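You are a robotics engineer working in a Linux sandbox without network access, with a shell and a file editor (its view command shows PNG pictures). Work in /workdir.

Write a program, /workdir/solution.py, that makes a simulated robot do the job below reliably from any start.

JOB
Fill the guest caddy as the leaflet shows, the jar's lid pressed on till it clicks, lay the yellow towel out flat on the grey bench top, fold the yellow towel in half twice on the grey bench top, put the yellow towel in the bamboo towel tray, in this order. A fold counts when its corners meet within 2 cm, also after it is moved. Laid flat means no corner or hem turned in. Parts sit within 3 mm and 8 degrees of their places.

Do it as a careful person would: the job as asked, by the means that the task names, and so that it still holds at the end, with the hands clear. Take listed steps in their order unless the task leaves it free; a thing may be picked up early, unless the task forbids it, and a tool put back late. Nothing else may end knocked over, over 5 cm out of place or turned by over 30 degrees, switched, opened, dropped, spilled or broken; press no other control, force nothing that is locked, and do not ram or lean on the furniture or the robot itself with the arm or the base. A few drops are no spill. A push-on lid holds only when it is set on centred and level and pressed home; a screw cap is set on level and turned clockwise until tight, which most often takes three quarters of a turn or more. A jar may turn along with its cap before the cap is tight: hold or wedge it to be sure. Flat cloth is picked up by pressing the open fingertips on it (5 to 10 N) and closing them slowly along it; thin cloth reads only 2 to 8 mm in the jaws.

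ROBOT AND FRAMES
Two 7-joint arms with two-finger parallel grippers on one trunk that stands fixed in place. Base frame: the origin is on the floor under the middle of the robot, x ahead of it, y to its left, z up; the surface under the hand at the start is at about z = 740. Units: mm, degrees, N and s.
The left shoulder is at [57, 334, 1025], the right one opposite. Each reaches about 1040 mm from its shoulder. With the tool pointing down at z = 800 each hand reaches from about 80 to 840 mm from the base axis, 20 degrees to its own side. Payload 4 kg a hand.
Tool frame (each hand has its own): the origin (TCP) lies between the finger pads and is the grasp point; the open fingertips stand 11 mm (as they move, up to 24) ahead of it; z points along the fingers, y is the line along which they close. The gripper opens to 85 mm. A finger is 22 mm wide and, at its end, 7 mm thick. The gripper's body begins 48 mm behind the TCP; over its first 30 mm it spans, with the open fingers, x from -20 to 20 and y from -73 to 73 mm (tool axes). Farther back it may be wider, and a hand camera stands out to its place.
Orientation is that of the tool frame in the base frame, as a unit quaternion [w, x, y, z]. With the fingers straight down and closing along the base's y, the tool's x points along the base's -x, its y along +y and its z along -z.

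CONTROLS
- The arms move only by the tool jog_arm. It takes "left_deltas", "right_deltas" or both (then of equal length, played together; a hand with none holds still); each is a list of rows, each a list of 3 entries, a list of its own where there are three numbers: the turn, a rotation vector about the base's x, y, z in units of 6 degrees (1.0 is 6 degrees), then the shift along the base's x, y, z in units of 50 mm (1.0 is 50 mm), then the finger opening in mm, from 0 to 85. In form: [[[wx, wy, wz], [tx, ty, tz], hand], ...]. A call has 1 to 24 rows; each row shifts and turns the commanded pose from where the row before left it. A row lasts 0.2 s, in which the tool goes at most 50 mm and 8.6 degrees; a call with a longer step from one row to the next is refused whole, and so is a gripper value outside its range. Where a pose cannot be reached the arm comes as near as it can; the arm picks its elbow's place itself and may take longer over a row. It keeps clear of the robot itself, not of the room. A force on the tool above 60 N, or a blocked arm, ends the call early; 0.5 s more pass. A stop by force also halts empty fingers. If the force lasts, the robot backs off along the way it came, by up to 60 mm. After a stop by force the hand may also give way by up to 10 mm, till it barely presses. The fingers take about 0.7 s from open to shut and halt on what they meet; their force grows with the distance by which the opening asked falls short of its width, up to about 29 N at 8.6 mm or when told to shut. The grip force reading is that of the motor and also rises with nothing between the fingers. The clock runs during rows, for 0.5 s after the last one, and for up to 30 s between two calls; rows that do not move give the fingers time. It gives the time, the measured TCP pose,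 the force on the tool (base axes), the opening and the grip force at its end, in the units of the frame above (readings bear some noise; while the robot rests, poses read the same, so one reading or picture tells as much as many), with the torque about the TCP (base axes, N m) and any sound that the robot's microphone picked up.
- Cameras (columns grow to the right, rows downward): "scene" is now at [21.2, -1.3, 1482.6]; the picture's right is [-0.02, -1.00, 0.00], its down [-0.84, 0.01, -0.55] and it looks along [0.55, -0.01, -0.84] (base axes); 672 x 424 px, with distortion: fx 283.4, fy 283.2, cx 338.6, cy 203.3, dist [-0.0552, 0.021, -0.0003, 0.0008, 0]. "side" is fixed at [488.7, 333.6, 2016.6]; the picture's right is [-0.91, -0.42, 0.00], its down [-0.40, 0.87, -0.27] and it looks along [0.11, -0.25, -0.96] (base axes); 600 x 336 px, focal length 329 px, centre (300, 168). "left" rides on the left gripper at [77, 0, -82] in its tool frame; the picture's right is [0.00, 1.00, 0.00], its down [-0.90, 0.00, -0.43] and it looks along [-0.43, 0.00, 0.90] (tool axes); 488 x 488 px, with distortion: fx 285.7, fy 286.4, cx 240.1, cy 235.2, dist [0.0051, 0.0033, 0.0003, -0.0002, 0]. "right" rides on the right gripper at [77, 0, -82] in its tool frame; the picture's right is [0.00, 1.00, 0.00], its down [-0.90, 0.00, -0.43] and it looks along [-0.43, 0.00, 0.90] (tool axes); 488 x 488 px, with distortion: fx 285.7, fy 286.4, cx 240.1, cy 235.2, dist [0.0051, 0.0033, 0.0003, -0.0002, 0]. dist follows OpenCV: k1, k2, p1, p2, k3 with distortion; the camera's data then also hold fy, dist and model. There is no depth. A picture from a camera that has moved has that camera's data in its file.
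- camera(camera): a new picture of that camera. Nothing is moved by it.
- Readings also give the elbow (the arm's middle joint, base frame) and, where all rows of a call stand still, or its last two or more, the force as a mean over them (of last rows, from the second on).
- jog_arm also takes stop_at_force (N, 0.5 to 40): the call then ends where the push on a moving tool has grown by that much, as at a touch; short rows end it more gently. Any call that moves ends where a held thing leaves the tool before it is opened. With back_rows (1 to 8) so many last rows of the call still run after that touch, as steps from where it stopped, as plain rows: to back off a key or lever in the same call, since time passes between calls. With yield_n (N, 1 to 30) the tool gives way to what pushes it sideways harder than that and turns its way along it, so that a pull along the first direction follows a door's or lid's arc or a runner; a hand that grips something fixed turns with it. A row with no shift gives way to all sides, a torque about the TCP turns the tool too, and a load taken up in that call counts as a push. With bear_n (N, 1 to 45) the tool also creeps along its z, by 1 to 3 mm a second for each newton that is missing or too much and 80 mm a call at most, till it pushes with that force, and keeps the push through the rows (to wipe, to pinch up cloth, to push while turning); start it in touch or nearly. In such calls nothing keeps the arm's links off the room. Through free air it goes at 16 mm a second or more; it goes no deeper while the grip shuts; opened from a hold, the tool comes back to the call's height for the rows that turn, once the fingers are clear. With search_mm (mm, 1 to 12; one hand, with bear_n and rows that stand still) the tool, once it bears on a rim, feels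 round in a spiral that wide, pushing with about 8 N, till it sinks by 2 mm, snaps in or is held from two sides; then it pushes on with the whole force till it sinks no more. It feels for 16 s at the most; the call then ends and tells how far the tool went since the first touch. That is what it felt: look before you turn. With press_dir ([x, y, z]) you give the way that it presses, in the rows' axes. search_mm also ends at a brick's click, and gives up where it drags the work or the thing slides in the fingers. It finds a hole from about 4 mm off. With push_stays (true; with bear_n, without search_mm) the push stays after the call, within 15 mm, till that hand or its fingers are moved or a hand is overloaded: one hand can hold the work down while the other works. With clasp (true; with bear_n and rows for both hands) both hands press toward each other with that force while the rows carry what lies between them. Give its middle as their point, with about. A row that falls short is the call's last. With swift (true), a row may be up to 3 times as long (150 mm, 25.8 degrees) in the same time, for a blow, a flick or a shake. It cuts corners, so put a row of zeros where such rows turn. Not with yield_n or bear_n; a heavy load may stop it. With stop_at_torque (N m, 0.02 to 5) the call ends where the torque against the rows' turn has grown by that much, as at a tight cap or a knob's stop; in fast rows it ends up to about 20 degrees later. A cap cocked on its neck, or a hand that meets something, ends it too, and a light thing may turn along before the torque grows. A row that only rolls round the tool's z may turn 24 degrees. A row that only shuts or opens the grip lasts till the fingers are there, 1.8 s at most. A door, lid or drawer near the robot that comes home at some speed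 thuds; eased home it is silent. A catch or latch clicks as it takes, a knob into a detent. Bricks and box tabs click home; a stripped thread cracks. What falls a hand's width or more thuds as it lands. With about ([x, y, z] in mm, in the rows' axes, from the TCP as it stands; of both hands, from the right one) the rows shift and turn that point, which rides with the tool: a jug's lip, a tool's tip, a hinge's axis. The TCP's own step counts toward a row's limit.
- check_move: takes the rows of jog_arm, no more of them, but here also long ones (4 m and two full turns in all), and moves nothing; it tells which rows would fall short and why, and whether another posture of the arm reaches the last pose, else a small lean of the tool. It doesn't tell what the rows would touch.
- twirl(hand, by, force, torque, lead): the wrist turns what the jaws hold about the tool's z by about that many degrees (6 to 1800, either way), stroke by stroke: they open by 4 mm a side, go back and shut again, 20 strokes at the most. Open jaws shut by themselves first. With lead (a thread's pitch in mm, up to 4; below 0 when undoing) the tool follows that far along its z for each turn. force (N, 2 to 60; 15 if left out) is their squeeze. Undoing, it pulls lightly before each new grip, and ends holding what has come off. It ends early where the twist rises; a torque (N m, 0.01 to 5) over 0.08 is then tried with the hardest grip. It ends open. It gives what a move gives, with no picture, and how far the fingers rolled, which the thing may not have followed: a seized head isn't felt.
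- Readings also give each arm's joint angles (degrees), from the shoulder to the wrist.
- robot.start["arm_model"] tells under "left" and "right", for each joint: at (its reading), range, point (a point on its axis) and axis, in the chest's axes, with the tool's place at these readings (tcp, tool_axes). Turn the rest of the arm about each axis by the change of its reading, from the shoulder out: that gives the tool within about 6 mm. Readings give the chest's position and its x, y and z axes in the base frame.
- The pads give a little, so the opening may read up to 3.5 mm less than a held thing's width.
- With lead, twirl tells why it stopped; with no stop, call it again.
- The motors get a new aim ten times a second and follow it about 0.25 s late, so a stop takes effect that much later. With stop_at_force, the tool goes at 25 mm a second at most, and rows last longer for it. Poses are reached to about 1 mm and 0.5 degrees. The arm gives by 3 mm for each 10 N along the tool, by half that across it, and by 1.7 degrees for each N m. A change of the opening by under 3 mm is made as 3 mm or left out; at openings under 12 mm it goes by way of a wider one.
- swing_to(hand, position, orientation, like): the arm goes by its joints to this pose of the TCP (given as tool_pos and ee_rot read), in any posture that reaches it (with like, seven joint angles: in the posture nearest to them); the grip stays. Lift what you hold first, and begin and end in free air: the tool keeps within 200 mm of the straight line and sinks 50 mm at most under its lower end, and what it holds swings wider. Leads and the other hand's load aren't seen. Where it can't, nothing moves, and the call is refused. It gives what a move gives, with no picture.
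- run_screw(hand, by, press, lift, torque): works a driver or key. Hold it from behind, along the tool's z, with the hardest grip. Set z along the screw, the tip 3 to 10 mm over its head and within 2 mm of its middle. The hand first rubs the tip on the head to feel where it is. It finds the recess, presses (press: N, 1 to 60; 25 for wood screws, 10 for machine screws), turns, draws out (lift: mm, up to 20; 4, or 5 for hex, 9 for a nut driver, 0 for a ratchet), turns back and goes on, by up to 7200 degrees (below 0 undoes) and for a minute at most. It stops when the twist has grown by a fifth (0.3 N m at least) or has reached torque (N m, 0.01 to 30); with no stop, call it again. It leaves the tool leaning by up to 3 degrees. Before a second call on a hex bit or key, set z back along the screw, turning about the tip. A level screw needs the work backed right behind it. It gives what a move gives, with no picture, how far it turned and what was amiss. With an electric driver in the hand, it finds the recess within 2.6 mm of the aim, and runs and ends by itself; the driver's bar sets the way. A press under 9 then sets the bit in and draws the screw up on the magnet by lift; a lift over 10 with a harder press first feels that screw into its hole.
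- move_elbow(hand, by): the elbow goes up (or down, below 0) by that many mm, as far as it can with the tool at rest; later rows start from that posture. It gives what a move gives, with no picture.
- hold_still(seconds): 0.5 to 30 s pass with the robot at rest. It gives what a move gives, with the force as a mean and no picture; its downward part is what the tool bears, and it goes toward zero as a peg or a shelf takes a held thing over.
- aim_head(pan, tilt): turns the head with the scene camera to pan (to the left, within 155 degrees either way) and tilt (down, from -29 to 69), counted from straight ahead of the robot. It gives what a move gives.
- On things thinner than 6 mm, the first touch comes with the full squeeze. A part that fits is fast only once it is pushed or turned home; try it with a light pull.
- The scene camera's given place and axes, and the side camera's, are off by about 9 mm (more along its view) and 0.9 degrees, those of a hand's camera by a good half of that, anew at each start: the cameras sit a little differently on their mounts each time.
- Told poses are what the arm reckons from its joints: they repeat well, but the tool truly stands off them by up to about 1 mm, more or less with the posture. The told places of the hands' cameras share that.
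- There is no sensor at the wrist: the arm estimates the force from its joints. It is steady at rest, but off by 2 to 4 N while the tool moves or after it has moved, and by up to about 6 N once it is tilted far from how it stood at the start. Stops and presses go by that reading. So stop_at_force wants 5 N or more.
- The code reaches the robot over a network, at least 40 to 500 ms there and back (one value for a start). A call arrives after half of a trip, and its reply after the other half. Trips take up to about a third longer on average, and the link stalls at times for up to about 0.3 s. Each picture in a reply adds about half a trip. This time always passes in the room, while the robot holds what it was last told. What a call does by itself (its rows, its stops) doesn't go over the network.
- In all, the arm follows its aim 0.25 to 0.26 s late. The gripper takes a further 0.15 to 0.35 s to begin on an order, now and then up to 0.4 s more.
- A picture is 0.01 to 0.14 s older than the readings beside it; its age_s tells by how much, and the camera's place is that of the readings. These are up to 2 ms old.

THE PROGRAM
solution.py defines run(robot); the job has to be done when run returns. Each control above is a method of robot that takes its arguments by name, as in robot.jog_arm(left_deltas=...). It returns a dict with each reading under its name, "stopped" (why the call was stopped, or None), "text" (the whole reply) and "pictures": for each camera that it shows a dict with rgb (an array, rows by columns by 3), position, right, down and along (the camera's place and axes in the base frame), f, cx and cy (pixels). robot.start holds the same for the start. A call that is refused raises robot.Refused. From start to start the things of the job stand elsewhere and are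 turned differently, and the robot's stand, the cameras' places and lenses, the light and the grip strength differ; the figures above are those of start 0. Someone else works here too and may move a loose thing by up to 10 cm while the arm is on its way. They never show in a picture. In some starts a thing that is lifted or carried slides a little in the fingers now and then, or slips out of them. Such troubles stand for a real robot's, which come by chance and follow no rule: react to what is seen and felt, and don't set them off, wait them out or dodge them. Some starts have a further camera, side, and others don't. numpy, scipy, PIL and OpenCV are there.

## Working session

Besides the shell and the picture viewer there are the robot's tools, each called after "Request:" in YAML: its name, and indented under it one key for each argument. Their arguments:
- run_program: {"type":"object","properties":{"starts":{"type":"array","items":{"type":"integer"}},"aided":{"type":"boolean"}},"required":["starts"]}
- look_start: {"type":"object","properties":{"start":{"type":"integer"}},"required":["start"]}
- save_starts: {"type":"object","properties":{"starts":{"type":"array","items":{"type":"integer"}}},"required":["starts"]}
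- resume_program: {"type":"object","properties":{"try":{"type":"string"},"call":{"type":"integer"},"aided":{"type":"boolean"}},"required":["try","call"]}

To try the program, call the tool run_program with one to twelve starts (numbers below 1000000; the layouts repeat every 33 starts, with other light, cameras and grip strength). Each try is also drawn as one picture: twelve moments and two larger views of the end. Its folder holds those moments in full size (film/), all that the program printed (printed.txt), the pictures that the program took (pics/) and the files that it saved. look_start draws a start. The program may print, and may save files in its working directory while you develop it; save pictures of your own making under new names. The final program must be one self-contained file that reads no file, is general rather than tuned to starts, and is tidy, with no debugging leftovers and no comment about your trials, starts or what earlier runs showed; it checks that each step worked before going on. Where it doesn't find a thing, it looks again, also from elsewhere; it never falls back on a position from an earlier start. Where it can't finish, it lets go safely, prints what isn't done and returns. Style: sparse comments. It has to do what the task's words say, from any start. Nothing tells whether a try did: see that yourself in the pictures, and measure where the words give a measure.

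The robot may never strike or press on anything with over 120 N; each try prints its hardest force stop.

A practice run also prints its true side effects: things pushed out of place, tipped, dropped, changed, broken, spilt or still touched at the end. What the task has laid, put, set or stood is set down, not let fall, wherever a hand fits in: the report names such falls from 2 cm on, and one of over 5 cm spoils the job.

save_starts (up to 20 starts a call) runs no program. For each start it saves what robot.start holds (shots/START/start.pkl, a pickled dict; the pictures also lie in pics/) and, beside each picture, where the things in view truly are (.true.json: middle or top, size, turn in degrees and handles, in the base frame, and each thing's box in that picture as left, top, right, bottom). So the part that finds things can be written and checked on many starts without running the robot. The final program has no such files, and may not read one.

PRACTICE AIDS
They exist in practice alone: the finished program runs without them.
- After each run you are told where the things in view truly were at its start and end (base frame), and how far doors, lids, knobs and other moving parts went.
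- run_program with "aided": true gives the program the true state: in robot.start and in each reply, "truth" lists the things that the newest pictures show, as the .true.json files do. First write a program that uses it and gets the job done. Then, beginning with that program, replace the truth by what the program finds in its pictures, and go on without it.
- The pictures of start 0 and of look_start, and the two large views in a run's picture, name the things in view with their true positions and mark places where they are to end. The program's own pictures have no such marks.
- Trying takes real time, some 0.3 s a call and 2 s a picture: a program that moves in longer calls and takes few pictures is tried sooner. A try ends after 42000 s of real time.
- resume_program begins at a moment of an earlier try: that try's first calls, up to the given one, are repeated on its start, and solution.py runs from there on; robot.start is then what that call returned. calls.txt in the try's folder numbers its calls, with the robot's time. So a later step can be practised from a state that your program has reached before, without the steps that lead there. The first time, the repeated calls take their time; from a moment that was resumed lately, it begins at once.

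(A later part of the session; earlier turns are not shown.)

```bash
cd /workdir; cat dev/p50_cloth.py
```

```text
# ---------------------------------------------------------------- handling cloth

LEANS = {0: 0, 16: 1.6, -16: 1.6, 30: 3, -30: 3}
HOVER = 130.0
Spot = namedtuple("Spot", "p height along tilt", defaults=(0.0,))


class Missed(Trouble):
    """The fingers shut on nothing."""


def flat(degrees):
    return toward(degrees)[:2]


class Pinch(namedtuple("Pinch", "p along thickness opening dip follow force corner", defaults=(3.0, 52.0, 0.0, True, 10.0, None))):
    """Fingers that close on the line along, which points into the cloth; the outer one may dip to the bench beside it."""

    @classmethod
    def on_hem(cls, corner, side):
        """A flat layer only gathers along a hem; side is -1 for the one clockwise of the corner's middle line."""
        along = corner.inward + side * corner.angle / 2
        return cls(corner.p + 31 * flat(along) + 11 * flat(along - 90 * side), along, corner=corner)

    @classmethod
    def across(cls, corner):
        """A corner that is creased already gathers across its middle line."""
        depth = np.clip(28 / np.tan(np.radians(corner.angle / 2)), 26, 60)
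        return cls(corner.p + depth * flat(corner.inward), corner.inward + 90, 3, 36, 0, False, 7, corner)

    def spot(self, corner, height, inward):
        """Where the fingertips are when the pinched corner is at a place."""
        turned = inward - self.corner.inward
        return Spot(corner + turn(Z, turned)[:2, :2] @ (self.p - self.corner.p), height, self.along + turned)

    @property
    def sweep(self):
        """The hand follows its outer finger, so that the inner one keeps the rest of the towel in place."""
        return toward(self.along) * self.follow * (self.opening / 2 - 4)


class Hold:
    """A pinch, with the side that the hand faces and its lean about the closing line."""

    def __init__(self, hand, pinch, twist, lean):
        self.hand, self.pinch, self.twist, self.lean = hand, pinch, twist, lean
        down = self.pose(Spot(pinch.p, pinch.thickness + 2, pinch.along), level=pinch.opening > 0)
        R = turn(toward(pinch.along + 90), -np.degrees(pinch.dip / (pinch.opening + 7))) @ down.R
        self.down = Pose(down.apply([0, 0, 24]) - 24 * R[:, 2] - pinch.dip / 2 * Z, R)

    def pose(self, spot, level=False):
        """The tool's pose with the fingertips at a spot; its tilt leans the wrist ahead."""
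        R = turn(toward(spot.along + 90), spot.tilt) @ facing(spot.along + self.twist, self.lean)
        tips = vec(spot.p, self.hand.rig.bench.z + spot.height)
        pose = self.hand.eased(Pose(tips - 24 * R[:, 2], R), R[:, 1] if level else None)
        return pose.shifted(Z * 11 * np.abs(pose.R[2, :2]).sum())

    @property
    def place(self):
        return self.hand.pose.apply([0, 0, 24])[:2]

    @property
    def along(self):
        return self.hand.pose.R[:, 1] * -np.sign(self.twist)


class Fingers:
    """Pinches, carries and drags cloth. A path is a function that gives the spots for a hold."""

    def __init__(self, rig):
        self.rig, self.holds = rig, {}

    def plan(self, pinches, path):
        """The cost of the best holds for the pinches, and those holds with their poses."""
        @functools.cache
        def option(hand, twist, lean):
            if hand in pinches:
                hold = Hold(hand, pinches[hand], twist, lean)
                poses = [hand.eased(hold.down.shifted(HOVER * Z)), hold.down, *map(hold.pose, path(hold))]
                strain, q, _ = hand.route(poses[0], poses[1:], heed=len(pinches) == 1)
            else:
                hold, q = self.holds[hand], hand.joints
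                poses = [hand.pose, hand.pose, *map(hold.pose, path(hold))]
                track = hand.chain.follow(q, poses)
                strain = min(hand.strain(track), 9) if track else np.inf
            return strain, hold, poses, strain < 10 and [hand.chain.body(q) for q in hand.chain.stations(q, poses)]

        hands = [hand for hand in self.rig.hands[::-1] if hand in pinches or hand in self.holds]
        manners = [((twist, lean), cost) for twist in (90, -90) for lean, cost in LEANS.items()]
        choices = itertools.product(*[manners if hand in pinches else [((0, 0), 0)] for hand in hands])
        best, chosen = np.inf, None
        for choice in sorted(choices, key=lambda choice: sum(cost for _, cost in choice)):
            cost = sum(cost for _, cost in choice)
            if cost >= best:
                break
            options = [option(hand, *manner) for hand, (manner, _) in zip(hands, choice)]
            if all(bodies for *_, bodies in options):
                gap = min(map(apart, options[0][3], options[1][3])) if len(hands) == 2 else np.inf
                cost += sum(strain for strain, *_ in options) + max(0, 30 - gap) / 5
                if gap > 12 and cost < best:
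                    best, chosen = cost, [(hold, poses) for _, hold, poses, _ in options if hold.hand in pinches]
        return best, chosen

    def reach(self, path, *choices):
        """Sets the fingers down for the first choice of pinches that comes easily, else for the best one."""
        best, chosen = np.inf, None
        for rank, pinches in enumerate(choices):
            if best > 4 + 3 * rank:
                cost, holds = self.plan(pinches, path)
                if cost + 3 * rank < best:
                    best, chosen = cost + 3 * rank, holds
        if chosen is None:
            raise Trouble("the towel cannot be taken there")
        report("plan", round(best, 1), [(h.hand.name, h.twist, h.lean, h.pinch.opening, h.pinch.p) for h, _ in chosen])
        for hold, poses in chosen:
            other = self.rig.other(hold.hand)
            if other not in self.holds and hold.hand.route(poses[0], poses[1:])[0] >= 10:
                other.park()
            hold.hand.travel(poses[0], poses[1:], grip=hold.pinch.opening)
            self.holds[hold.hand] = hold
        self.rig.move({hold.hand: [hold.down.shifted(30 * Z), hold.down] for hold, _ in chosen}, step=25)
        return [hold for hold, _ in chosen]

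    def pinch(self, path, *choices, tries=2):
        holds = self.reach(path, *choices)
        steps, force = np.linspace(0, 1, 8), holds[0].pinch.force
        for attempt in range(tries):
            for hold in holds if attempt else ():
                hold.hand.shift(15 * Z, grip=10)
                hold.hand.move(hold.down.shifted(15 * Z), grip=hold.pinch.opening)
                hold.hand.move(hold.down)
            self.rig.play({hold.hand: [(hold.hand.pose, hold.pinch.opening)] * 3 for hold in holds}, bear_n=force, **PRESS)
            self.rig.play({hold.hand: [(hold.hand.pose.shifted(went * hold.pinch.sweep), hold.pinch.opening * (1 - shut))
                                       for went, shut in zip([0, *steps, 1], [*steps, 1, 1])] for hold in holds},
                          bear_n=force, **PRESS)
            if self.rig.stopped:
                self.rig.play({hold.hand: [(hold.hand.pose, hold.hand.opening * (1 - shut)) for shut in (*steps, 1)]
                               for hold in holds}, bear_n=force, **PRESS)
            report("pinched", [hold.hand.opening for hold in holds])
            holds = [hold for hold in holds if hold.hand.opening < 2.2]
            if not holds:
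                return
        raise Missed("the pinch caught no cloth")

    def carry(self, path, part=slice(None), step=35, **options):
        self.rig.move({hand: [hold.pose(spot) for spot in path(hold)[part]] for hand, hold in self.holds.items()},
                      step=step, **options)

    def shake(self, by):
        self.rig.play({hand: [(hand.pose.shifted(sign * by), 0) for sign in (1, -1, 1, -1, 0)] for hand in self.holds}, swift=True)

    def release(self, *hands):
        """Undoes the pinch, so that the gathered cloth unrolls outward."""
        holds = [self.holds[hand] for hand in hands]
        ends = {hold: hold.hand.eased(hold.hand.pose.shifted(-norm(hold.pinch.sweep) * unit(hold.along * [1, 1, 0]))) for hold in holds}
        self.rig.play({hold.hand: [(hold.hand.pose.blend(end, t), 16 + t * (hold.pinch.opening - 16)) for t in np.linspace(0, 1, 6)]
                       for hold, end in ends.items()})
        self.withdraw(*hands)

    def withdraw(self, *hands):
        for hand in hands:
            self.holds.pop(hand, None)
        self.rig.move({hand: [hand.pose.shifted(30 * Z), hand.eased(hand.pose.shifted(HOVER * Z))] for hand in hands}, roughly=True)

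    def drag(self, strokes, thickness=3.0):
        """Presses shut fingers on the cloth and slides it from one point to another."""
        def path(hold):
            return [Spot(p, thickness + 2, 0) for p in np.linspace(*strokes[hold.hand], 4)[1:]]

        self.reach(path, {hand: Pinch(start, 0, thickness, 0) for hand, (start, _) in strokes.items()})
        self.carry(path, step=10, bear_n=5, **PRESS)
        self.withdraw(*strokes)

    def slide(self, hand, start, along, stations, thickness):
        """Presses open fingers on a folded cloth and slides it through stations of place and heading."""
        height = thickness - 8

        def path(_):
            return [Spot(place, height, turned) for place, turned in stations]

        hold, = self.reach(path, {hand: Pinch(start, along, thickness, 72, follow=False)})
        hand.stay(6, bear_n=7, **PRESS)
        height = hand.pose.p[2] - hold.down.p[2] + thickness + 2
        self.carry(path, step=12, bear_n=5, **PRESS)
        self.withdraw(hand)
```

```bash
cd /workdir; cat dev/p10_core.py
```

```text
"""Fills the guest caddy, then lays out, folds and puts away the yellow towel.

Lengths are in mm and angles in degrees, in the base frame unless a name says otherwise.
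"""
import contextlib
import copy
import functools
import itertools
from collections import namedtuple

import cv2
import numpy as np
from scipy.ndimage import gaussian_filter1d, maximum_filter1d, minimum_filter1d
from scipy.optimize import least_squares
from scipy.spatial.transform import Rotation

X, Y, Z = np.eye(3)
DOWN = np.diag([-1.0, 1.0, -1.0])
BENCH_WIDTH, BENCH_DEPTH, WALL_GAP, FRONT_LIP = 1140.0, 780.0, 17.0, 11.0
CAMERA_AT = np.array([77.0, 0.0, -82.0])
CAMERA_TILT = 25.5
JOINT_STEP = 10.0
PRESS = {"press_dir": [0, 0, -1]}
TOOL_BALLS = np.array([[0, 0, -260, 48], [0, 0, -210, 46], [0, 0, -165, 46], [0, 0, -120, 42], [0, 30, -70, 36],
                       [0, -30, -70, 36], [0, 22, -20, 22], [0, -22, -20, 22], [0, 14, 10, 15], [0, -14, 10, 15],
                       [82, 0, -93, 32], [52, 24, -180, 28], [52, -24, -180, 28]], float)


class Trouble(Exception):
    """A step did not work out."""


def persist(step, tries, mend=lambda: None):
    """Repeats a step till it works, mending things after each failure."""
    for left in reversed(range(tries)):
        try:
            return step()
        except Trouble as trouble:
            report("Trouble", trouble)
            mend()
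            if not left:
                raise


# ---------------------------------------------------------------- geometry

def vec(*parts):
    return np.hstack(parts).astype(float)


def norm(v):
    return float(np.linalg.norm(v))


def unit(v):
    return np.asarray(v, float) / max(norm(v), 1e-9)


def turn(axis, degrees):
    return cv2.Rodrigues(np.asarray(axis, float) * np.radians(degrees))[0]


def rotvec(R):
    return Rotation.from_matrix(R).as_rotvec(degrees=True)


def heading(v):
    return float(np.degrees(np.arctan2(v[1], v[0])))


def toward(degrees):
    return turn(Z, degrees) @ X


def wrap(degrees, period=360.0):
    return (degrees + period / 2) % period - period / 2


def orthonormal(M):
    u, _, v = np.linalg.svd(M)
    return u @ v


def facing(yaw, pitch=0.0):
    """Tool axes with the camera behind a hand that faces yaw; pitch swings the fingers forward."""
    return turn(Z, yaw) @ turn(Y, -pitch) @ DOWN


def tip_ahead(opening):
    return float(np.interp(opening, [0, 20, 40, 60, 85], [24, 24, 22.5, 19, 11]))


class Pose(namedtuple("Pose", "p R")):
    def __matmul__(self, other):
        return Pose(self.p + self.R @ other.p, self.R @ other.R)

    def inverse(self):
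        return Pose(-self.R.T @ self.p, self.R.T)

    def apply(self, points):
        return np.asarray(points, float) @ self.R.T + self.p

    def shifted(self, by):
        return Pose(self.p + by, self.R)

    def at_height(self, z):
        return Pose(vec(self.p[:2], z), self.R)

    def blend(self, other, t):
        return Pose(self.p + t * (other.p - self.p), turn(rotvec(other.R @ self.R.T), t) @ self.R)

    def steps_to(self, other, step, angle):
        return max(norm(other.p - self.p) / step, norm(rotvec(other.R @ self.R.T)) / angle)

    @property
    def yaw(self):
        return heading(self.R[:, 0])


def standing(x, y, z, yaw=0.0):
    return Pose(vec(x, y, z), turn(Z, yaw))


# ---------------------------------------------------------------- arms

class Chain:
    """Kinematics of one arm."""

    def __init__(self, model, chest):
        self.limits = np.array(model["range"], float)
        self.at = np.array(model["at"], float)
        self.points = np.array(model["point"], float) + chest
        self.axes = np.array([unit(a) for a in model["axis"]])
        self.tool = Pose(vec(model["tcp"]) + chest, orthonormal(np.array(model["tool_axes"]).T))
        self.upright, points, axes = self.forward(np.zeros(7))
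        self.signs = np.sign(axes.sum(1))
        self.shoulder = vec(points[0, :2], points[1, 2])
        self.lengths = np.diff(vec(points[1::2, 2], self.upright.p[2]))

    def forward(self, q):
        R, t, points, axes = np.eye(3), np.zeros(3), [], []
        for point, axis, angle in zip(self.points, self.axes, q - self.at):
            points.append(R @ point + t)
            axes.append(R @ axis)
            R = R @ turn(axis, angle)
            t = points[-1] - R @ point
        return Pose(t, R) @ self.tool, np.array(points), np.array(axes)

    def settle(self, q, goal, rounds):
        """Least joint motion onto a pose, as the arm's own controller makes it."""
        for _ in range(rounds):
            pose, points, axes = self.forward(q)
            error = np.concatenate([goal.p - pose.p, 300 * cv2.Rodrigues(goal.R @ pose.R.T)[0].ravel()])
            if norm(error) < 1:
                break
            J = np.vstack([np.cross(axes, pose.p - points).T, 300 * axes.T])
            q = q + np.degrees(J.T @ np.linalg.solve(J @ J.T + 50 * np.eye(6), error))
        return q, norm(error)

    def follow(self, q, poses):
        """Joint angles along straight moves through the poses, or None if out of reach."""
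        track, here = [q], self.forward(q)[0]
        for goal in poses:
            count = int(here.steps_to(goal, 40, 10)) + 1
            for i in range(count):
                q, error = self.settle(q, here.blend(goal, (i + 1) / count), 5)
                if error > 3:
                    return None
                track.append(q)
            here = goal
        return track

    def stations(self, q, poses):
        """Joint angles at each of the poses in turn."""
        return [q := self.follow(q, [pose])[-1] for pose in poses]

    def postures(self, goal):
        """Joint angles that reach a pose, for several places of the elbow."""
        upper, fore, hand = self.lengths
        wrist = goal.p - hand * goal.R[:, 2] - self.shoulder
        span = norm(wrist)
        if not 240 < span < upper + fore - 0.5:
            return
        along = wrist / span
        up = unit(Z - along * along[2])
        foot = (upper ** 2 - fore ** 2 + span ** 2) / (2 * span)
        for swivel in range(-75, 76, 15):
            elbow = along * foot + turn(along, swivel) @ up * np.sqrt(upper ** 2 - foot ** 2)
            u, f = unit(elbow), unit(wrist - elbow)
            bend = np.degrees(np.arccos(np.clip(u @ f, -1, 1)))
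            x = unit(f - u * (u @ f))
            shoulder = np.column_stack([x, np.cross(u, x), u])
            rest = (shoulder @ turn(Y, bend)).T @ goal.R @ self.upright.R.T
            for a, b in itertools.product(self.twists(shoulder), self.twists(rest)):
                q = wrap(vec(a, bend, b) * self.signs)
                if self.margin(q) > 0 and abs(q[0]) < 120 and abs(q[2]) < 130:
                    q, error = self.settle(q, goal, 8)
                    if error < 3:
                        yield q

    @staticmethod
    def twists(R):
        a = vec(heading(R[:2, 2]), np.degrees(np.arccos(np.clip(R[2, 2], -1, 1))), heading((-R[2, 0], R[2, 1])))
        return a, a * [1, -1, 1] + [180, 0, 180]

    def margin(self, q):
        return min((q - self.limits[:, 0]).min(), (self.limits[:, 1] - q).min())

    def body(self, q):
        """Balls (x, y, z, radius) that stand for the arm and its gripper."""
        pose, points, _ = self.forward(q)
        links = np.vstack([np.linspace(self.shoulder, points[3], 7)[:-1], np.linspace(points[3], points[5], 6)])
        return np.vstack([np.c_[links, np.full(12, 48.0)], np.c_[pose.apply(TOOL_BALLS[:, :3]), TOOL_BALLS[:, 3]]])


def apart(a, b):
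    return float((np.linalg.norm(a[:, None, :3] - b[:, :3], axis=2) - a[:, 3:] - b[:, 3]).min())


class Hand:
    """One arm and its gripper."""

    def __init__(self, rig, name):
        self.rig, self.name = rig, name
        self.side = 1 if name == "left" else -1
        self.chain = Chain(rig.state["arm_model"][name], vec(rig.state["chest position"]))
        self.grip = 85.0 if self.opening > 80 else 0.0
        self.mount, self.grey = np.zeros(6), None

    def reading(self, key):
        return self.rig.state[f"{self.name}_{key}"]

    @property
    def pose(self):
        w, x, y, z = self.reading("ee_rot")
        return Pose(vec(self.reading("tool_pos")), Rotation.from_quat([x, y, z, w]).as_matrix())

    @property
    def joints(self):
        return vec(self.reading("joint angles"))

    @property
    def opening(self):
        return self.reading("opening")

    @property
    def force(self):
        return vec(self.reading("contact_force"))

    def awkwardness(self, q):
        bench = self.rig.bench
        pose, points, _ = self.chain.forward(q)
        elbow, wrist = points[3], points[5]
        gap = min(*bench.room([elbow, wrist, *pose.apply([[0, 0, -150], CAMERA_AT])]) - [50, 46, 42, 25],
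                  min(elbow[2], wrist[2]) - bench.z - 100)
        balls = pose.apply(TOOL_BALLS[:, :3])
        near = min([(shape.distance(at, balls) - TOOL_BALLS[:, 3]).min() for shape, at in self.rig.obstacles], default=np.inf)
        return (max(0, 40 - gap) ** 2 / 120 + max(0, 18 - near) ** 2 / 25
                + max(0, 14 - self.chain.margin(q)) ** 2 / 12 + max(0, 10 - abs(q[1])) / 10
                + max(0, 210 - norm(elbow[:2])) / 10 + max(0, 130 - self.side * elbow[1]) / 40)

    def strain(self, track):
        """How awkward a run of postures is, not counting a way out of the first; from 10 on it is not safe."""
        if track is None:
            return np.inf
        costs = [self.awkwardness(q) for q in track]
        while len(costs) > 1 and costs[1] < costs[0] + 0.05:
            del costs[0]
        jump = np.abs(np.diff(track, axis=0)).max() if len(track) > 1 else 0
        return max(costs) + max(0, jump - 22) / 3

    def eased(self, pose, axis=None):
        """The pose, leant about the fingertips just enough to be well within reach."""
        upper, fore, hand = self.chain.lengths
        tips = pose.apply([0, 0, 24])
        axis = unit(np.cross(tips - self.chain.shoulder, Z)) if axis is None else axis
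        for lean in sorted(range(-60, 80, 2), key=abs):
            R = turn(axis, lean) @ pose.R
            wrist = tips - (hand + 24) * R[:, 2] - self.chain.shoulder
            span = norm(wrist)
            if 290 < span < 708:
                inner = np.degrees(np.arccos((span ** 2 + fore ** 2 - upper ** 2) / (2 * span * fore)))
                forearm = turn(unit(np.cross(Z, wrist)), inner) @ unit(wrist)
                if forearm @ R[:, 2] > np.cos(np.radians(103)):
                    return Pose(tips - 24 * R[:, 2], R)
        return pose

    def clear(self, track):
        """Whether a run of postures keeps away from the other arm as it stands."""
        other = self.rig.other(self)
        there = other.chain.body(other.joints)
        gaps = [apart(self.chain.body(q), there) for q in track]
        return min(gaps) > min(12, gaps[0] - 2)

    def ways(self, poses, limit=10.0):
        """Strain and first joint angles of the ways through the poses, best first."""
        found = []
        for q in self.chain.postures(poses[0]):
            if (q[5] > -25 or self.joints[5] < 0) and self.awkwardness(q) < limit:
                strain = max(self.awkwardness(q), self.strain(self.chain.follow(q, poses[1:])))
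                if strain < limit:
                    found.append((strain, q))
        return sorted(found, key=lambda way: way[0] + norm(way[1] - self.joints) / 400)

    def can_swing(self, a, b):
        track = [a + (b - a) * t for t in np.linspace(0, 1, int(np.abs(b - a).max() / 10) + 2)]
        places = np.array([self.chain.forward(q)[0].p for q in track])
        line = np.linspace(places[0], places[-1], len(places))
        return (self.strain(track) < 10 and self.clear(track) and (places - line)[:, 2].min() > -20
                and np.linalg.norm(places - line, axis=1).max() < 70)

    def swing(self, goal, q):
        x, y, z, w = Rotation.from_matrix(goal.R).as_quat()
        self.rig.call("swing_to", hand=self.name, position=goal.p.tolist(), orientation=[w, x, y, z], like=q.tolist())
        if self.rig.stopped:
            raise Trouble(self.rig.stopped)

    def swing_route(self, a, b, depth=3):
        """Postures that keep a swing from a to b near the straight line."""
        if self.can_swing(a, b):
            return [b]
        if depth == 0:
            return None
        middle = (a + b) / 2
        place = (self.chain.forward(a)[0].p + self.chain.forward(b)[0].p) / 2
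        middle, error = self.chain.settle(middle, Pose(place, self.chain.forward(middle)[0].R), 12)
        if error > 3:
            return None
        first, second = self.swing_route(a, middle, depth - 1), self.swing_route(middle, b, depth - 1)
        return first and second and first + second

    def route(self, goal, then=(), heed=True):
        """Strain, arrival posture and swings (none for a straight move) of the best way to a pose."""
        track = self.chain.follow(self.joints, [goal])
        best = np.inf, None, []
        if track is not None and (not heed or self.clear(track)):
            best = max(self.strain(track), self.strain(self.chain.follow(track[-1], then))), track[-1], []
        for strain, q in self.ways([goal, *then], min(10, best[0] - 1.5)) if best[0] > 2 else ():
            swings = self.swing_route(self.joints, q) if heed else [q]
            if swings:
                return strain + 1.5, q, swings
        return best

    def travel(self, goal, then=(), grip=None):
        """Goes through free air to a pose, in a posture that also suits the poses after it."""
        strain, _, swings = self.route(goal, then)
        if strain >= 10:
            raise Trouble(f"the {self.name} hand has no safe way to {goal.p.round()}")
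        for q in swings:
            self.swing(goal if q is swings[-1] else self.chain.forward(q)[0], q)
        if not swings:
            self.move(goal, grip=grip)
        elif grip is not None:
            self.set_grip(grip)

    def move(self, *poses, grip=None, **options):
        if grip is not None:
            self.grip = float(grip)
        self.rig.move({self: poses}, **options)

    def shift(self, by, **options):
        self.move(self.pose.shifted(by), **options)

    def home_in(self, goal, within=0.45, tries=5):
        for _ in range(tries):
            if norm((self.pose.p - goal.p)[:2]) < within and self.pose.steps_to(goal, 1.5, 0.5) < 1:
                return
            self.move(goal)

        if opening != self.grip:
            self.grip = float(opening)
            self.stay(1)

    def stay(self, rows, **options):
        self.rig.play({self: [(self.pose, self.grip)] * rows}, **options)

    def park(self):
        self.travel(self.eased(Pose(self.rig.bench.at(170, self.side * 360, 280), facing(self.side * 80))))

    def look(self):
        view = View(self.rig.picture(self.name), self)
        if self.grey is None:
            self.grey = view.grey(self.rig.bench)
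        return view

    def look_at(self, target, yaw, pitch, distance):
        """Takes a picture with a point in the middle of the part that the fingers leave free."""
        for aside, more in itertools.product((0, -25, 25, -50, 50), (0, 12, -12, 24)):
            R = facing(yaw + aside, pitch + more)
            pose = Pose(target - R @ (CAMERA_AT + distance * turn(Y, -10) @ Z), R)
            if self.route(pose)[0] < 5:
                self.travel(pose, grip=85)
                return self.look()
        raise Trouble(f"the {self.name} hand cannot look at {target.round()}")


class Rig:
    """The robot, with its newest readings."""

    def __init__(self, robot):
        self.robot = robot
        self.state = dict(robot.start)
        self.stopped, self.sounds = None, []
        self.hands = self.left, self.right = Hand(self, "left"), Hand(self, "right")
        self.views = [View(picture) for name, picture in self.state["pictures"].items() if name not in ("left", "right")]
        self.bench, self.obstacles = find_bench(self.views), []

    def leave_walls(self):
        for hand in self.hands:
            if self.bench.room(hand.pose.p) < 120:
                hand.shift(hand.side * Y * (self.bench.room(hand.pose.p) - 120))

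    def resurvey(self, views):
        self.views += views
        self.bench = find_bench(self.views, self.bench)
        report("bench", vars(self.bench))

    def call(self, control, **arguments):
        try:
            reply = getattr(self.robot, control)(**arguments)
        except self.robot.Refused as refusal:
            raise Trouble(f"{control} was refused: {refusal}") from refusal
        self.state.update(reply)
        self.stopped = reply.get("stopped")
        if reply.get("heard"):
            self.sounds.append(str(reply["heard"]))
        return reply

    def picture(self, camera):
        return self.call("camera", camera=camera)["pictures"][camera]

    def wait(self, seconds):
        self.call("hold_still", seconds=seconds)

    def other(self, hand):
        return self.left if hand is self.right else self.right

    def play(self, tracks, **options):
        """Plays a list of (pose, opening) for each hand, one entry to a row."""
        rows = {}
        for hand, track in tracks.items():
            before = [hand.pose] + [pose for pose, _ in track]
            rows[f"{hand.name}_deltas"] = [
                [(rotvec(b.R @ a.R.T) / 6).tolist(), ((b.p - a.p) / 50).tolist(), float(np.clip(opening, 0, 85))]
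                for a, (b, opening) in zip(before, track)]
            hand.grip = float(track[-1][1])
        for first in range(0, len(track), 24):
            self.call("jog_arm", **{key: value[first:first + 24] for key, value in rows.items()}, **options)
            if self.stopped:
                break

    def move(self, paths, step=40.0, angle=8.0, may_stop=False, roughly=False, **options):
        """Moves the hands together, in straight lines through equally many poses."""
        paths = {hand: [hand.pose, *path] for hand, path in paths.items()}
        legs = [max(path[i].steps_to(path[i + 1], step, angle) for path in paths.values())
                for i in range(len(next(iter(paths.values()))) - 1)]
        marks = np.cumsum([0, *np.maximum(legs, 1e-6)])

        def pose_at(hand, time):
            t = np.interp(time, marks, np.arange(len(marks)))
            i = min(int(t), len(legs) - 1)
            return paths[hand][i].blend(paths[hand][i + 1], t - i)

        # Rows that ask for fast joints make the arm throw its elbow outward, so they are shortened.
        times = np.linspace(0, marks[-1], int(np.ceil(marks[-1])) + 1)
        effort = np.ones(len(times) - 1)
        for hand in paths:
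            track = [hand.joints]
            for time in times[1:]:
                track.append(hand.chain.settle(track[-1], pose_at(hand, time), 5)[0])
            effort = np.maximum(effort, np.abs(np.diff(track, axis=0)).max(1) / JOINT_STEP)
        spent = np.cumsum([0, *np.minimum(effort, 4)])
        times = np.interp(np.linspace(0, spent[-1], int(np.ceil(spent[-1] - 1e-6)) + 1)[1:], spent, times)
        self.play({hand: [(pose_at(hand, time), hand.grip) for time in times] for hand in paths}, **options)
        if self.stopped and not may_stop and "stop_at_force" not in options:
            raise Trouble(self.stopped)
        short = {hand: path[-1:] for hand, path in paths.items() if hand.pose.steps_to(path[-1], 15, 6) > 1}
        if short and not (self.stopped or roughly or "bear_n" in options):
            self.move(short, step, angle, may_stop, True, **options)
            for hand, (goal,) in short.items():
                if not self.stopped and hand.pose.steps_to(goal, 15, 6) > 1:
                    raise Trouble(f"the {hand.name} hand fell short of {goal.p.round()}")


class Bench:
    """The bench top, which has walls at its sides and back."""

    def __init__(self, front, left, z):
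        self.front, self.left, self.z = front, left, z

    @property
    def right(self):
        return self.left - BENCH_WIDTH

    @property
    def middle(self):
        return self.left - BENCH_WIDTH / 2

    def at(self, x, y, height=0.0):
        return vec(self.front + x, self.middle + y, self.z + height)

    def room(self, points):
        """How far points are from the walls, and from whatever leans on the back one."""
        x, y, z = np.transpose(points)
        back = self.front + np.minimum(BENCH_DEPTH, 585 + 0.7 * (z - self.z))
        return np.minimum(BENCH_WIDTH / 2 - abs(y - self.middle), back - x)
```

```bash
cd /workdir; cat dev/p40_outline.py dev/dev_common.py dev/x40.py dev/x41.py dev/folds.py dev/p90_main.py dev/build.sh; cat dev/x8.py
```

```text
# ---------------------------------------------------------------- seeing the towel

TOWEL_SHORT, TOWEL_LONG = 294.0, 392.0
Corner = namedtuple("Corner", "p inward angle sides")


class Quad(namedtuple("Quad", "points corners gap")):
    """Far left, near left, near right and far right; corners has None where the outline has no square one."""

    @property
    def sides(self):
        """Lengths of the left, near, right and far side."""
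        return np.linalg.norm(np.roll(self.points, -1, 0) - self.points, axis=1)

    @property
    def yaw(self):
        return heading(self.points[0] - self.points[1] + self.points[3] - self.points[2])


def yellowness(rgb, grey):
    """Above 1 for the towel, below 1 for wood; glare pales them both."""
    r, g, b = np.moveaxis(rgb / grey, -1, 0)
    return (np.minimum(r, g) - b) / (np.maximum(r, g) + 0.08) / np.interp(rgb[..., 0], [190, 245], [0.41, 0.315])


def fit_line(points):
    middle = points.mean(0)
    along = np.linalg.svd(points - middle, full_matrices=False)[2][0]
    return middle, along * np.sign(along @ (points[-1] - points[0]))


def cross(a, b):
    return a[..., 0] * b[..., 1] - a[..., 1] * b[..., 0]


def meet(first, second):
    (p, u), (q, v) = first, second
    return p + u * cross(q - p, v) / cross(u, v)


def see_towel(views, bench, z, wooden, cell=1.5):
    """The outline of the largest yellow patch, laid on a level plane; near wooden things it has to be more yellow."""
    grid = Grid(bench.front - 60, bench.front + BENCH_DEPTH - 60, bench.right, bench.left, cell)
    score, seen = np.zeros(grid.shape), np.zeros(grid.shape, bool)
    doubtful = np.uint8(grid.points(z)[..., 0] < bench.front + 5)
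    for view in views:
        rgb, valid = view.plan(grid, z)
        fresh = valid & ~seen
        score[fresh] = yellowness(rgb[fresh], view.grey(bench))
        seen |= valid
        eye = view.camera().p
        for points in wooden:
            shadow = eye + (points - eye) * (z - eye[2]) / (points[:, 2:] - eye[2])
            hull = cv2.convexHull(np.int32((shadow[:, :2] - grid.origin)[:, ::-1] / cell))
            cv2.polylines(cv2.fillPoly(doubtful, [hull], 1), [hull], True, 1, round(30 / cell))
    core = cv2.morphologyEx(np.uint8(score > 0.65 + 0.35 * doubtful), cv2.MORPH_OPEN, np.ones((3, 3)))
    count, labels = cv2.connectedComponents(cv2.dilate(core, np.ones((5, 5))) & (score > 0.6))
    weight = np.bincount(labels[(core > 0) & (score > 1)], minlength=count)
    if weight.max() * cell ** 2 < 2500:
        return None
    mask = (labels == weight.argmax()).astype(np.uint8)
    cells = max(cv2.findContours(mask, cv2.RETR_EXTERNAL, cv2.CHAIN_APPROX_NONE)[0], key=len)[:, 0, ::-1]
    blind = cv2.dilate((~seen).astype(np.uint8), np.ones((7, 7)), borderValue=1)[tuple(cells.T)] > 0
    return Outline(gaussian_filter1d(grid.place(cells), 1.2, axis=0, mode="wrap"), blind)


class Outline:
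    """The towel's silhouette as an anticlockwise rim with a point at each millimetre; blind marks where sight ends."""

    def __init__(self, rim, blind):
        run = np.cumsum(np.linalg.norm(rim - np.roll(rim, 1, 0), axis=1))
        marks = np.arange(run[0], run[-1])
        self.rim = np.c_[np.interp(marks, run, rim[:, 0]), np.interp(marks, run, rim[:, 1])]
        self.blind = np.interp(marks, run, blind) > 0
        if cross(self.rim, np.roll(self.rim, -1, 0)).sum() < 0:
            self.rim, self.blind = self.rim[::-1], self.blind[::-1]
        self.area = cross(self.rim, np.roll(self.rim, -1, 0)).sum() / 2
        self.middle = self.rim.mean(0)
        self.corners = self.find_corners()

    def depth(self, point):
        """How far inside the silhouette a point lies."""
        return cv2.pointPolygonTest(self.rim.astype(np.float32), tuple(map(float, point[:2])), True)

    def straight_run(self, start, way):
        """The rim points from one of them on, as far as they keep to a line."""
        order = (start + way * np.arange(min(450, len(self.rim) // 2))) % len(self.rim)
        points, end = self.rim[order], 20
        while end + 5 < len(points) and not self.blind[order[end:end + 5]].any():
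            chord = unit(points[end + 5] - points[3])
            if np.abs(cross(points[3:end + 5] - points[3], chord)).max() > 2.5 + end / 70:
                break
            end += 5
        return points[3:end]

    def find_corners(self):
        back, ahead = np.roll(self.rim, 20, 0) - self.rim, np.roll(self.rim, -20, 0) - self.rim
        angles = np.degrees(np.arctan2(cross(ahead, back), (ahead * back).sum(1))) % 360
        sharpest = minimum_filter1d(angles, 31, mode="wrap")
        clear = ~maximum_filter1d(self.blind, 41, mode="wrap")
        corners = []
        for i in np.flatnonzero((angles == sharpest) & (angles < 140) & clear):
            runs = [self.straight_run(i, way) for way in (1, -1)]
            (_, u), (_, v) = lines = [fit_line(run[:50]) for run in runs]
            tip = meet(*lines) if abs(cross(u, v)) > 0.3 else self.rim[i]
            tip = tip if norm(tip - self.rim[i]) < 8 else self.rim[i]
            angle = np.degrees(np.arccos(np.clip(u @ v, -1, 1)))
            corners.append(Corner(tip, heading(u + v), angle, [run[-1] - tip for run in runs]))
        return corners

    def quad(self, yaw=0.0):
        box = cv2.boxPoints(cv2.minAreaRect(self.rim.astype(np.float32)))
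        yaw += wrap(heading(box[1] - box[0]) - yaw, 90)
        points, corners = [], []
        for outward in yaw + np.array([45, 135, 225, 315]):
            tip = self.rim[(self.rim @ toward(outward)[:2]).argmax()]
            corner = next((c for c in self.corners if norm(c.p - tip) < 10 and abs(c.angle - 90) < 20), None)
            points.append(corner.p if corner else tip)
            corners.append(corner)
        polygon = np.float32(points)
        gap = max(abs(cv2.pointPolygonTest(polygon, tuple(p), True)) for p in self.rim[::4].tolist())
        return Quad(np.array(points), corners, np.inf if self.blind.any() else gap)

    def short_hems(self):
        """Pairs of square corners with a short hem between them, which runs anticlockwise."""
        square = [c for c in self.corners if abs(c.angle - 90) < 18]
        return [(a, b) for a, b in itertools.permutations(square, 2) if -30 < norm(b.p - a.p) - TOWEL_SHORT < 12
                and abs(wrap(heading(b.p - a.p) - a.inward + 45)) < 15 and abs(wrap(heading(a.p - b.p) - b.inward - 45)) < 15]

np.set_printoptions(precision=1, suppress=True, linewidth=200, legacy='1.25')
import os, pickle, builtins, traceback
_LOG = open('log.txt', 'w', buffering=1) if 'runs' in os.getcwd() else None
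def print(*a, **k): builtins.print(*a, **k, file=_LOG)
START = int(os.environ.get('N') or (os.getcwd().split('start')[-1].split('_')[0] if 'start' in os.getcwd() else 0))
def resumed(robot):
    if 'arm_model' not in robot.start:
        first = pickle.load(open(f'/workdir/shots/{START % 33}/start.pkl', 'rb'))
        robot.start = {**first, **robot.start, 'resumed': True}
    import glob, json
    for f in glob.glob(f'/workdir/shots/{START % 33}/pics/*.true.json'):
        for t in json.load(open(f))['things']: TRUTH[t['name']] = t
def guarded(f):
    def run(robot):
        resumed(robot)
        try: f(robot)
        except Exception:
            print(traceback.format_exc()); builtins.print(traceback.format_exc()[-200:])
    return run
_call = Rig.call
TRUTH = {}
import time as _time
_T0 = _time.time(); print('wall clock', _T0)
def _predict(h, rows):
    p, q, big = h.pose, h.joints, 0
    for w, t, g in rows:
        p = Pose(p.p + 50 * np.array(t), turn(w, 6) @ p.R)
        n = h.chain.settle(q, p, 6)[0]; big = max(big, np.abs(n - q).max()); q = n
    return q, big
def _logged(self, control, **a):
    pred = {h: _predict(h, a[h.name + '_deltas']) for h in self.hands if h.name + '_deltas' in a}
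    r = _call(self, control, **a)
    for h, (q, big) in pred.items():
        if not r['stopped'] and np.abs(q - h.joints).max() > 6: print('   ELBOW?', h.name, 'predicted', q.round(), 'step', round(big, 1))
    self.n = getattr(self, 'n', 0) + 1
    for t in r.get('truth', []): TRUTH[t['name']] = t
    if control == 'camera':
        t = TRUTH.get('yellow towel')
        print(f'#{self.n} camera', a['camera'], (str(t['own_corners']).replace('.0',''), t['lies_open'], t['top_z']) if t and SHOW_TOWEL else '')
    else:
        hs = [h for h in self.hands if h.name + '_deltas' in a or a.get('hand') == h.name] or self.hands
        o = {k: v for k, v in a.items() if k not in ('left_deltas', 'right_deltas', 'position', 'orientation', 'like', 'hand')}
        extra = {k: v for k, v in r.items() if not k.startswith(('left_', 'right_', 'chest', 'head', 'truth', 'pictures', 'text', 'time_s', 'stopped')) and 'joints allow' not in k}
        print(f'#{self.n} {control[:5]} t={r["time_s"]} w={_time.time()-_T0:.0f}', o or '', *[f'{h.name[0]} {h.pose.p} j{np.round(h.joints).astype(int)} F{h.force} o{h.opening}' for h in hs], (r['stopped'] or '')[:110], extra or '')
    if r.get('time_s', 0) > CAP: raise RuntimeError('time cap')
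    return r
CAP = 1e9
Rig.call = _logged
SHOW_TOWEL = False
def truth_bench(robot):
    for t in robot.start.get('truth', []): TRUTH[t['name']] = t
    b = TRUTH['grey bench top']['top']
    return Bench(b[0] - 390, b[1] + 570, 740.0)
def note(view, o):
    if o is None: return print('   no outline')
    print('   outline area %.0f' % o.area, 'blind %.2f' % o.blind.mean(), *['%s a%d s%d/%d' % (c.p.round(), c.angle, norm(c.sides[0]), norm(c.sides[1])) for c in o.corners])

NAMES={'green bottle':'green shampoo bottle','yellow bottle':'yellow conditioner bottle','blue bottle':'blue shower gel bottle','pink bottle':'pink body milk bottle','jar':'cotton pad jar','tumbler':'white tumbler','soap dish':'guest soap dish','soap':'lavender soap bar','lid':'wooden jar lid','caddy':'walnut guest caddy','towel tray':'bamboo towel tray'}
def report(what, *a):
    a=list(a)
    if a and isinstance(a[0],Shape):
        sh,s=a[:2]; t=TRUTH.get(NAMES[sh.name],{}); c=s.pose.apply(sh.size*Z/2)
        a[:2]=[sh.name,c,'yaw %.1f'%s.pose.yaw if sh.period else '','q %.2f %.2f %.2f'%tuple(s[1:]),'err',c-vec(t.get('centre',t.get('top',[0,0,0]))),'tilt',t.get('tilt'),'|']
    print('  >',what,*a)
SHOW_TOWEL=True
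def score(tag):
    t=TRUTH['yellow towel']; d=np.array(t['own_corners'],float)[:,:2]
    print('SCORE',tag,'t',RIG[0].state['time_s'],'open',t['lies_open'],'top',t['top_z'],'spread %.0f'%max(norm(a-b) for a in d for b in d),'pairs',sorted(round(norm(a-b)) for a,b in itertools.combinations(d,2))[:2],np.array(t['own_corners']).astype(int).tolist())
def show(tag,q): report(tag,q.points.round().astype(int).tolist(),q.sides.round(),round(min(q.gap,999))); score(tag)
def towel_only(robot):
    rig=Rig(robot); RIG.append(rig); rig.leave_walls(); w=CaddyWork(rig); persist(w.calibrate,3); return w
@guarded
def run(robot):
    w=do_caddy(robot) if FULL(START) else towel_only(robot)
    TowelWork(w.rig,w.caddy).finish()
FULL=lambda s: True
CAP=1000
DROPS={139:('green bottle',.5),162:('blue bottle',.95)}
@guarded
def run(robot):
    global CAP
    if START in DROPS:
        CAP=700; return do_caddy(robot)
    w=towel_only(robot); TowelWork(w.rig,w.caddy).finish()
CAP=450
# folds.py RUN... : top leaf minus bottom leaf after fold 1 (L, R); after fold 2 the same pairs, and the step between the pairs' middles
import sys,glob,re,numpy as np
for run in sys.argv[1:]:
  for d in sorted(glob.glob(f'/workdir/runs/{run}_start*')):
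    log=open(d+'/log.txt').read(); out=[d.split('start')[-1]]
    S={m[1]:(float(m[2]),int(m[3]),np.array(eval(m[4]),float)[:,:2]) for m in re.finditer(r'SCORE (\w+) t ([\d.]+) .*spread (\d+) .*?(\[\[.*\]\])',log)}
    Q={m[1]:(np.array(eval(m[2]),float),re.sub(r'\. *',' ',m[3]).strip()) for m in re.finditer(r'> (fold1|fold2|slid) (\[\[.*?\]\]) \[(.*?)\]',log)}
    out.append('T%d B%d'%(log.count('> Trouble'),log.count('> blunt')))
    if 'fold1' in S:
        c=S['flat'][2]; m=c.mean(0); I={('F' if p[0]>m[0] else 'N')+('L' if p[1]>m[1] else 'R'):i for i,p in enumerate(c)}
        out.append('t%.0f%s'%(S['flat'][0],'' if (I['FR']-I['FL'])%4==1 else ' acw'))
        t,b=('F','N') if 'CARRY' in log else ('N','F')
        f=S['fold1'][2]; ac=f[I[b+'L']]-f[I[b+'R']]; w=np.linalg.norm(ac); ac/=w; A=np.array([[ac[1],-ac[0]],ac]); ix=[I[k] for k in (b+'L',t+'L',b+'R',t+'R')]
        L0,L1,R0,R1=f[ix]@A.T; out.append('F1 L%+3.0f%+3.0f R%+3.0f%+3.0f w%.0f'%(*(L1-L0),*(R1-R0),w)+(' [%s]'%Q['fold1'][1] if 'fold1' in Q else ''))
        if 'fold2' in S:
            o=L0; L0,L1,R0,R1=S['fold2'][2][ix]@A.T; q=Q['fold1'][0]@A.T
            out.append('F2 R%+3.0f%+3.0f mid%+3.0f%+3.0f R1-q%+3.0f%+3.0f moved%+3.0f%+3.0f sp%d [%s]'%(*(R1-R0),*(R0+R1-L0-L1)/2,*(R1-q[1]),*(L0-o),S['fold2'][1],Q['fold2'][1]))
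    out+=['%s%d'%(k[0],S[k][1]) for k in ('slid','tray') if k in S]
    if len(out)>2: print(*out,sep='|')


def run(robot):
    rig = Rig(robot)
    rig.leave_walls()
    caddy = CaddyWork(rig)
    caddy.fill()
    TowelWork(rig, caddy.caddy).finish()
#!/bin/bash
# build.sh EXPERIMENT : parts + dev logging + experiment
cd /workdir; cat dev/p[1-8][0-9]_*.py dev/dev_common.py $(for f in "$@"; do echo dev/$f; done) > solution.py
DROPS={}
def inject(w):
    if START not in DROPS: return
    name,frac=DROPS[START]; ins=w.insert; done=[]
    def insert(part,transfer,held):
        if part.name==name and not done:
            done.append(1); h=w.hand; seat=spun(w.seat(part),transfer.spin_to); goal=w.lifted(seat@held.inverse(),seat); a=h.pose
            n=int(a.steps_to(goal,30,7))+2
            w.rig.play({h:[(a.blend(goal,(i+1)/n),0 if i+3<frac*n else transfer.grip.width+12) for i in range(min(n,int(frac*n)+2))]}); h.set_grip(0); print('INJECTED drop')
            raise Trouble('dropped')
        ins(part,transfer,held)
    w.insert=insert
def caddy_score():
    c=TRUTH[NAMES['caddy']]; cp=standing(*c['centre'][:2],740,c['yaw']); out=[]
    for part in PARTS:
        t=TRUTH[NAMES[part.name]]; d=cp.inverse().apply(t['centre'])-part.middle(SEATS[part][0])
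        dy=wrap(t['yaw']-c['yaw'],180) if part.period else 0
        if norm(d[:2])>2.2 or abs(d[2])>1.6 or t['tilt']>3 or abs(dy)>4: out.append((part.name,d.round(1),t['tilt'],dy))
    print('SCORE caddy t',RIG[0].state['time_s'],out or 'all in')
RIG=[]
def do_caddy(robot):
    rig=Rig(robot); RIG.append(rig); b=TRUTH['grey bench top']['top']; print('true bench',b[0]-390,b[1]+570,vars(rig.bench)); rig.leave_walls()
    w=CaddyWork(rig); inject(w)
    try: w.fill()
    except Trouble as e: print('GAVE UP',e)
    rig.picture('left'); caddy_score(); return w
@guarded
def run(robot): do_caddy(robot)
CAP=560
```

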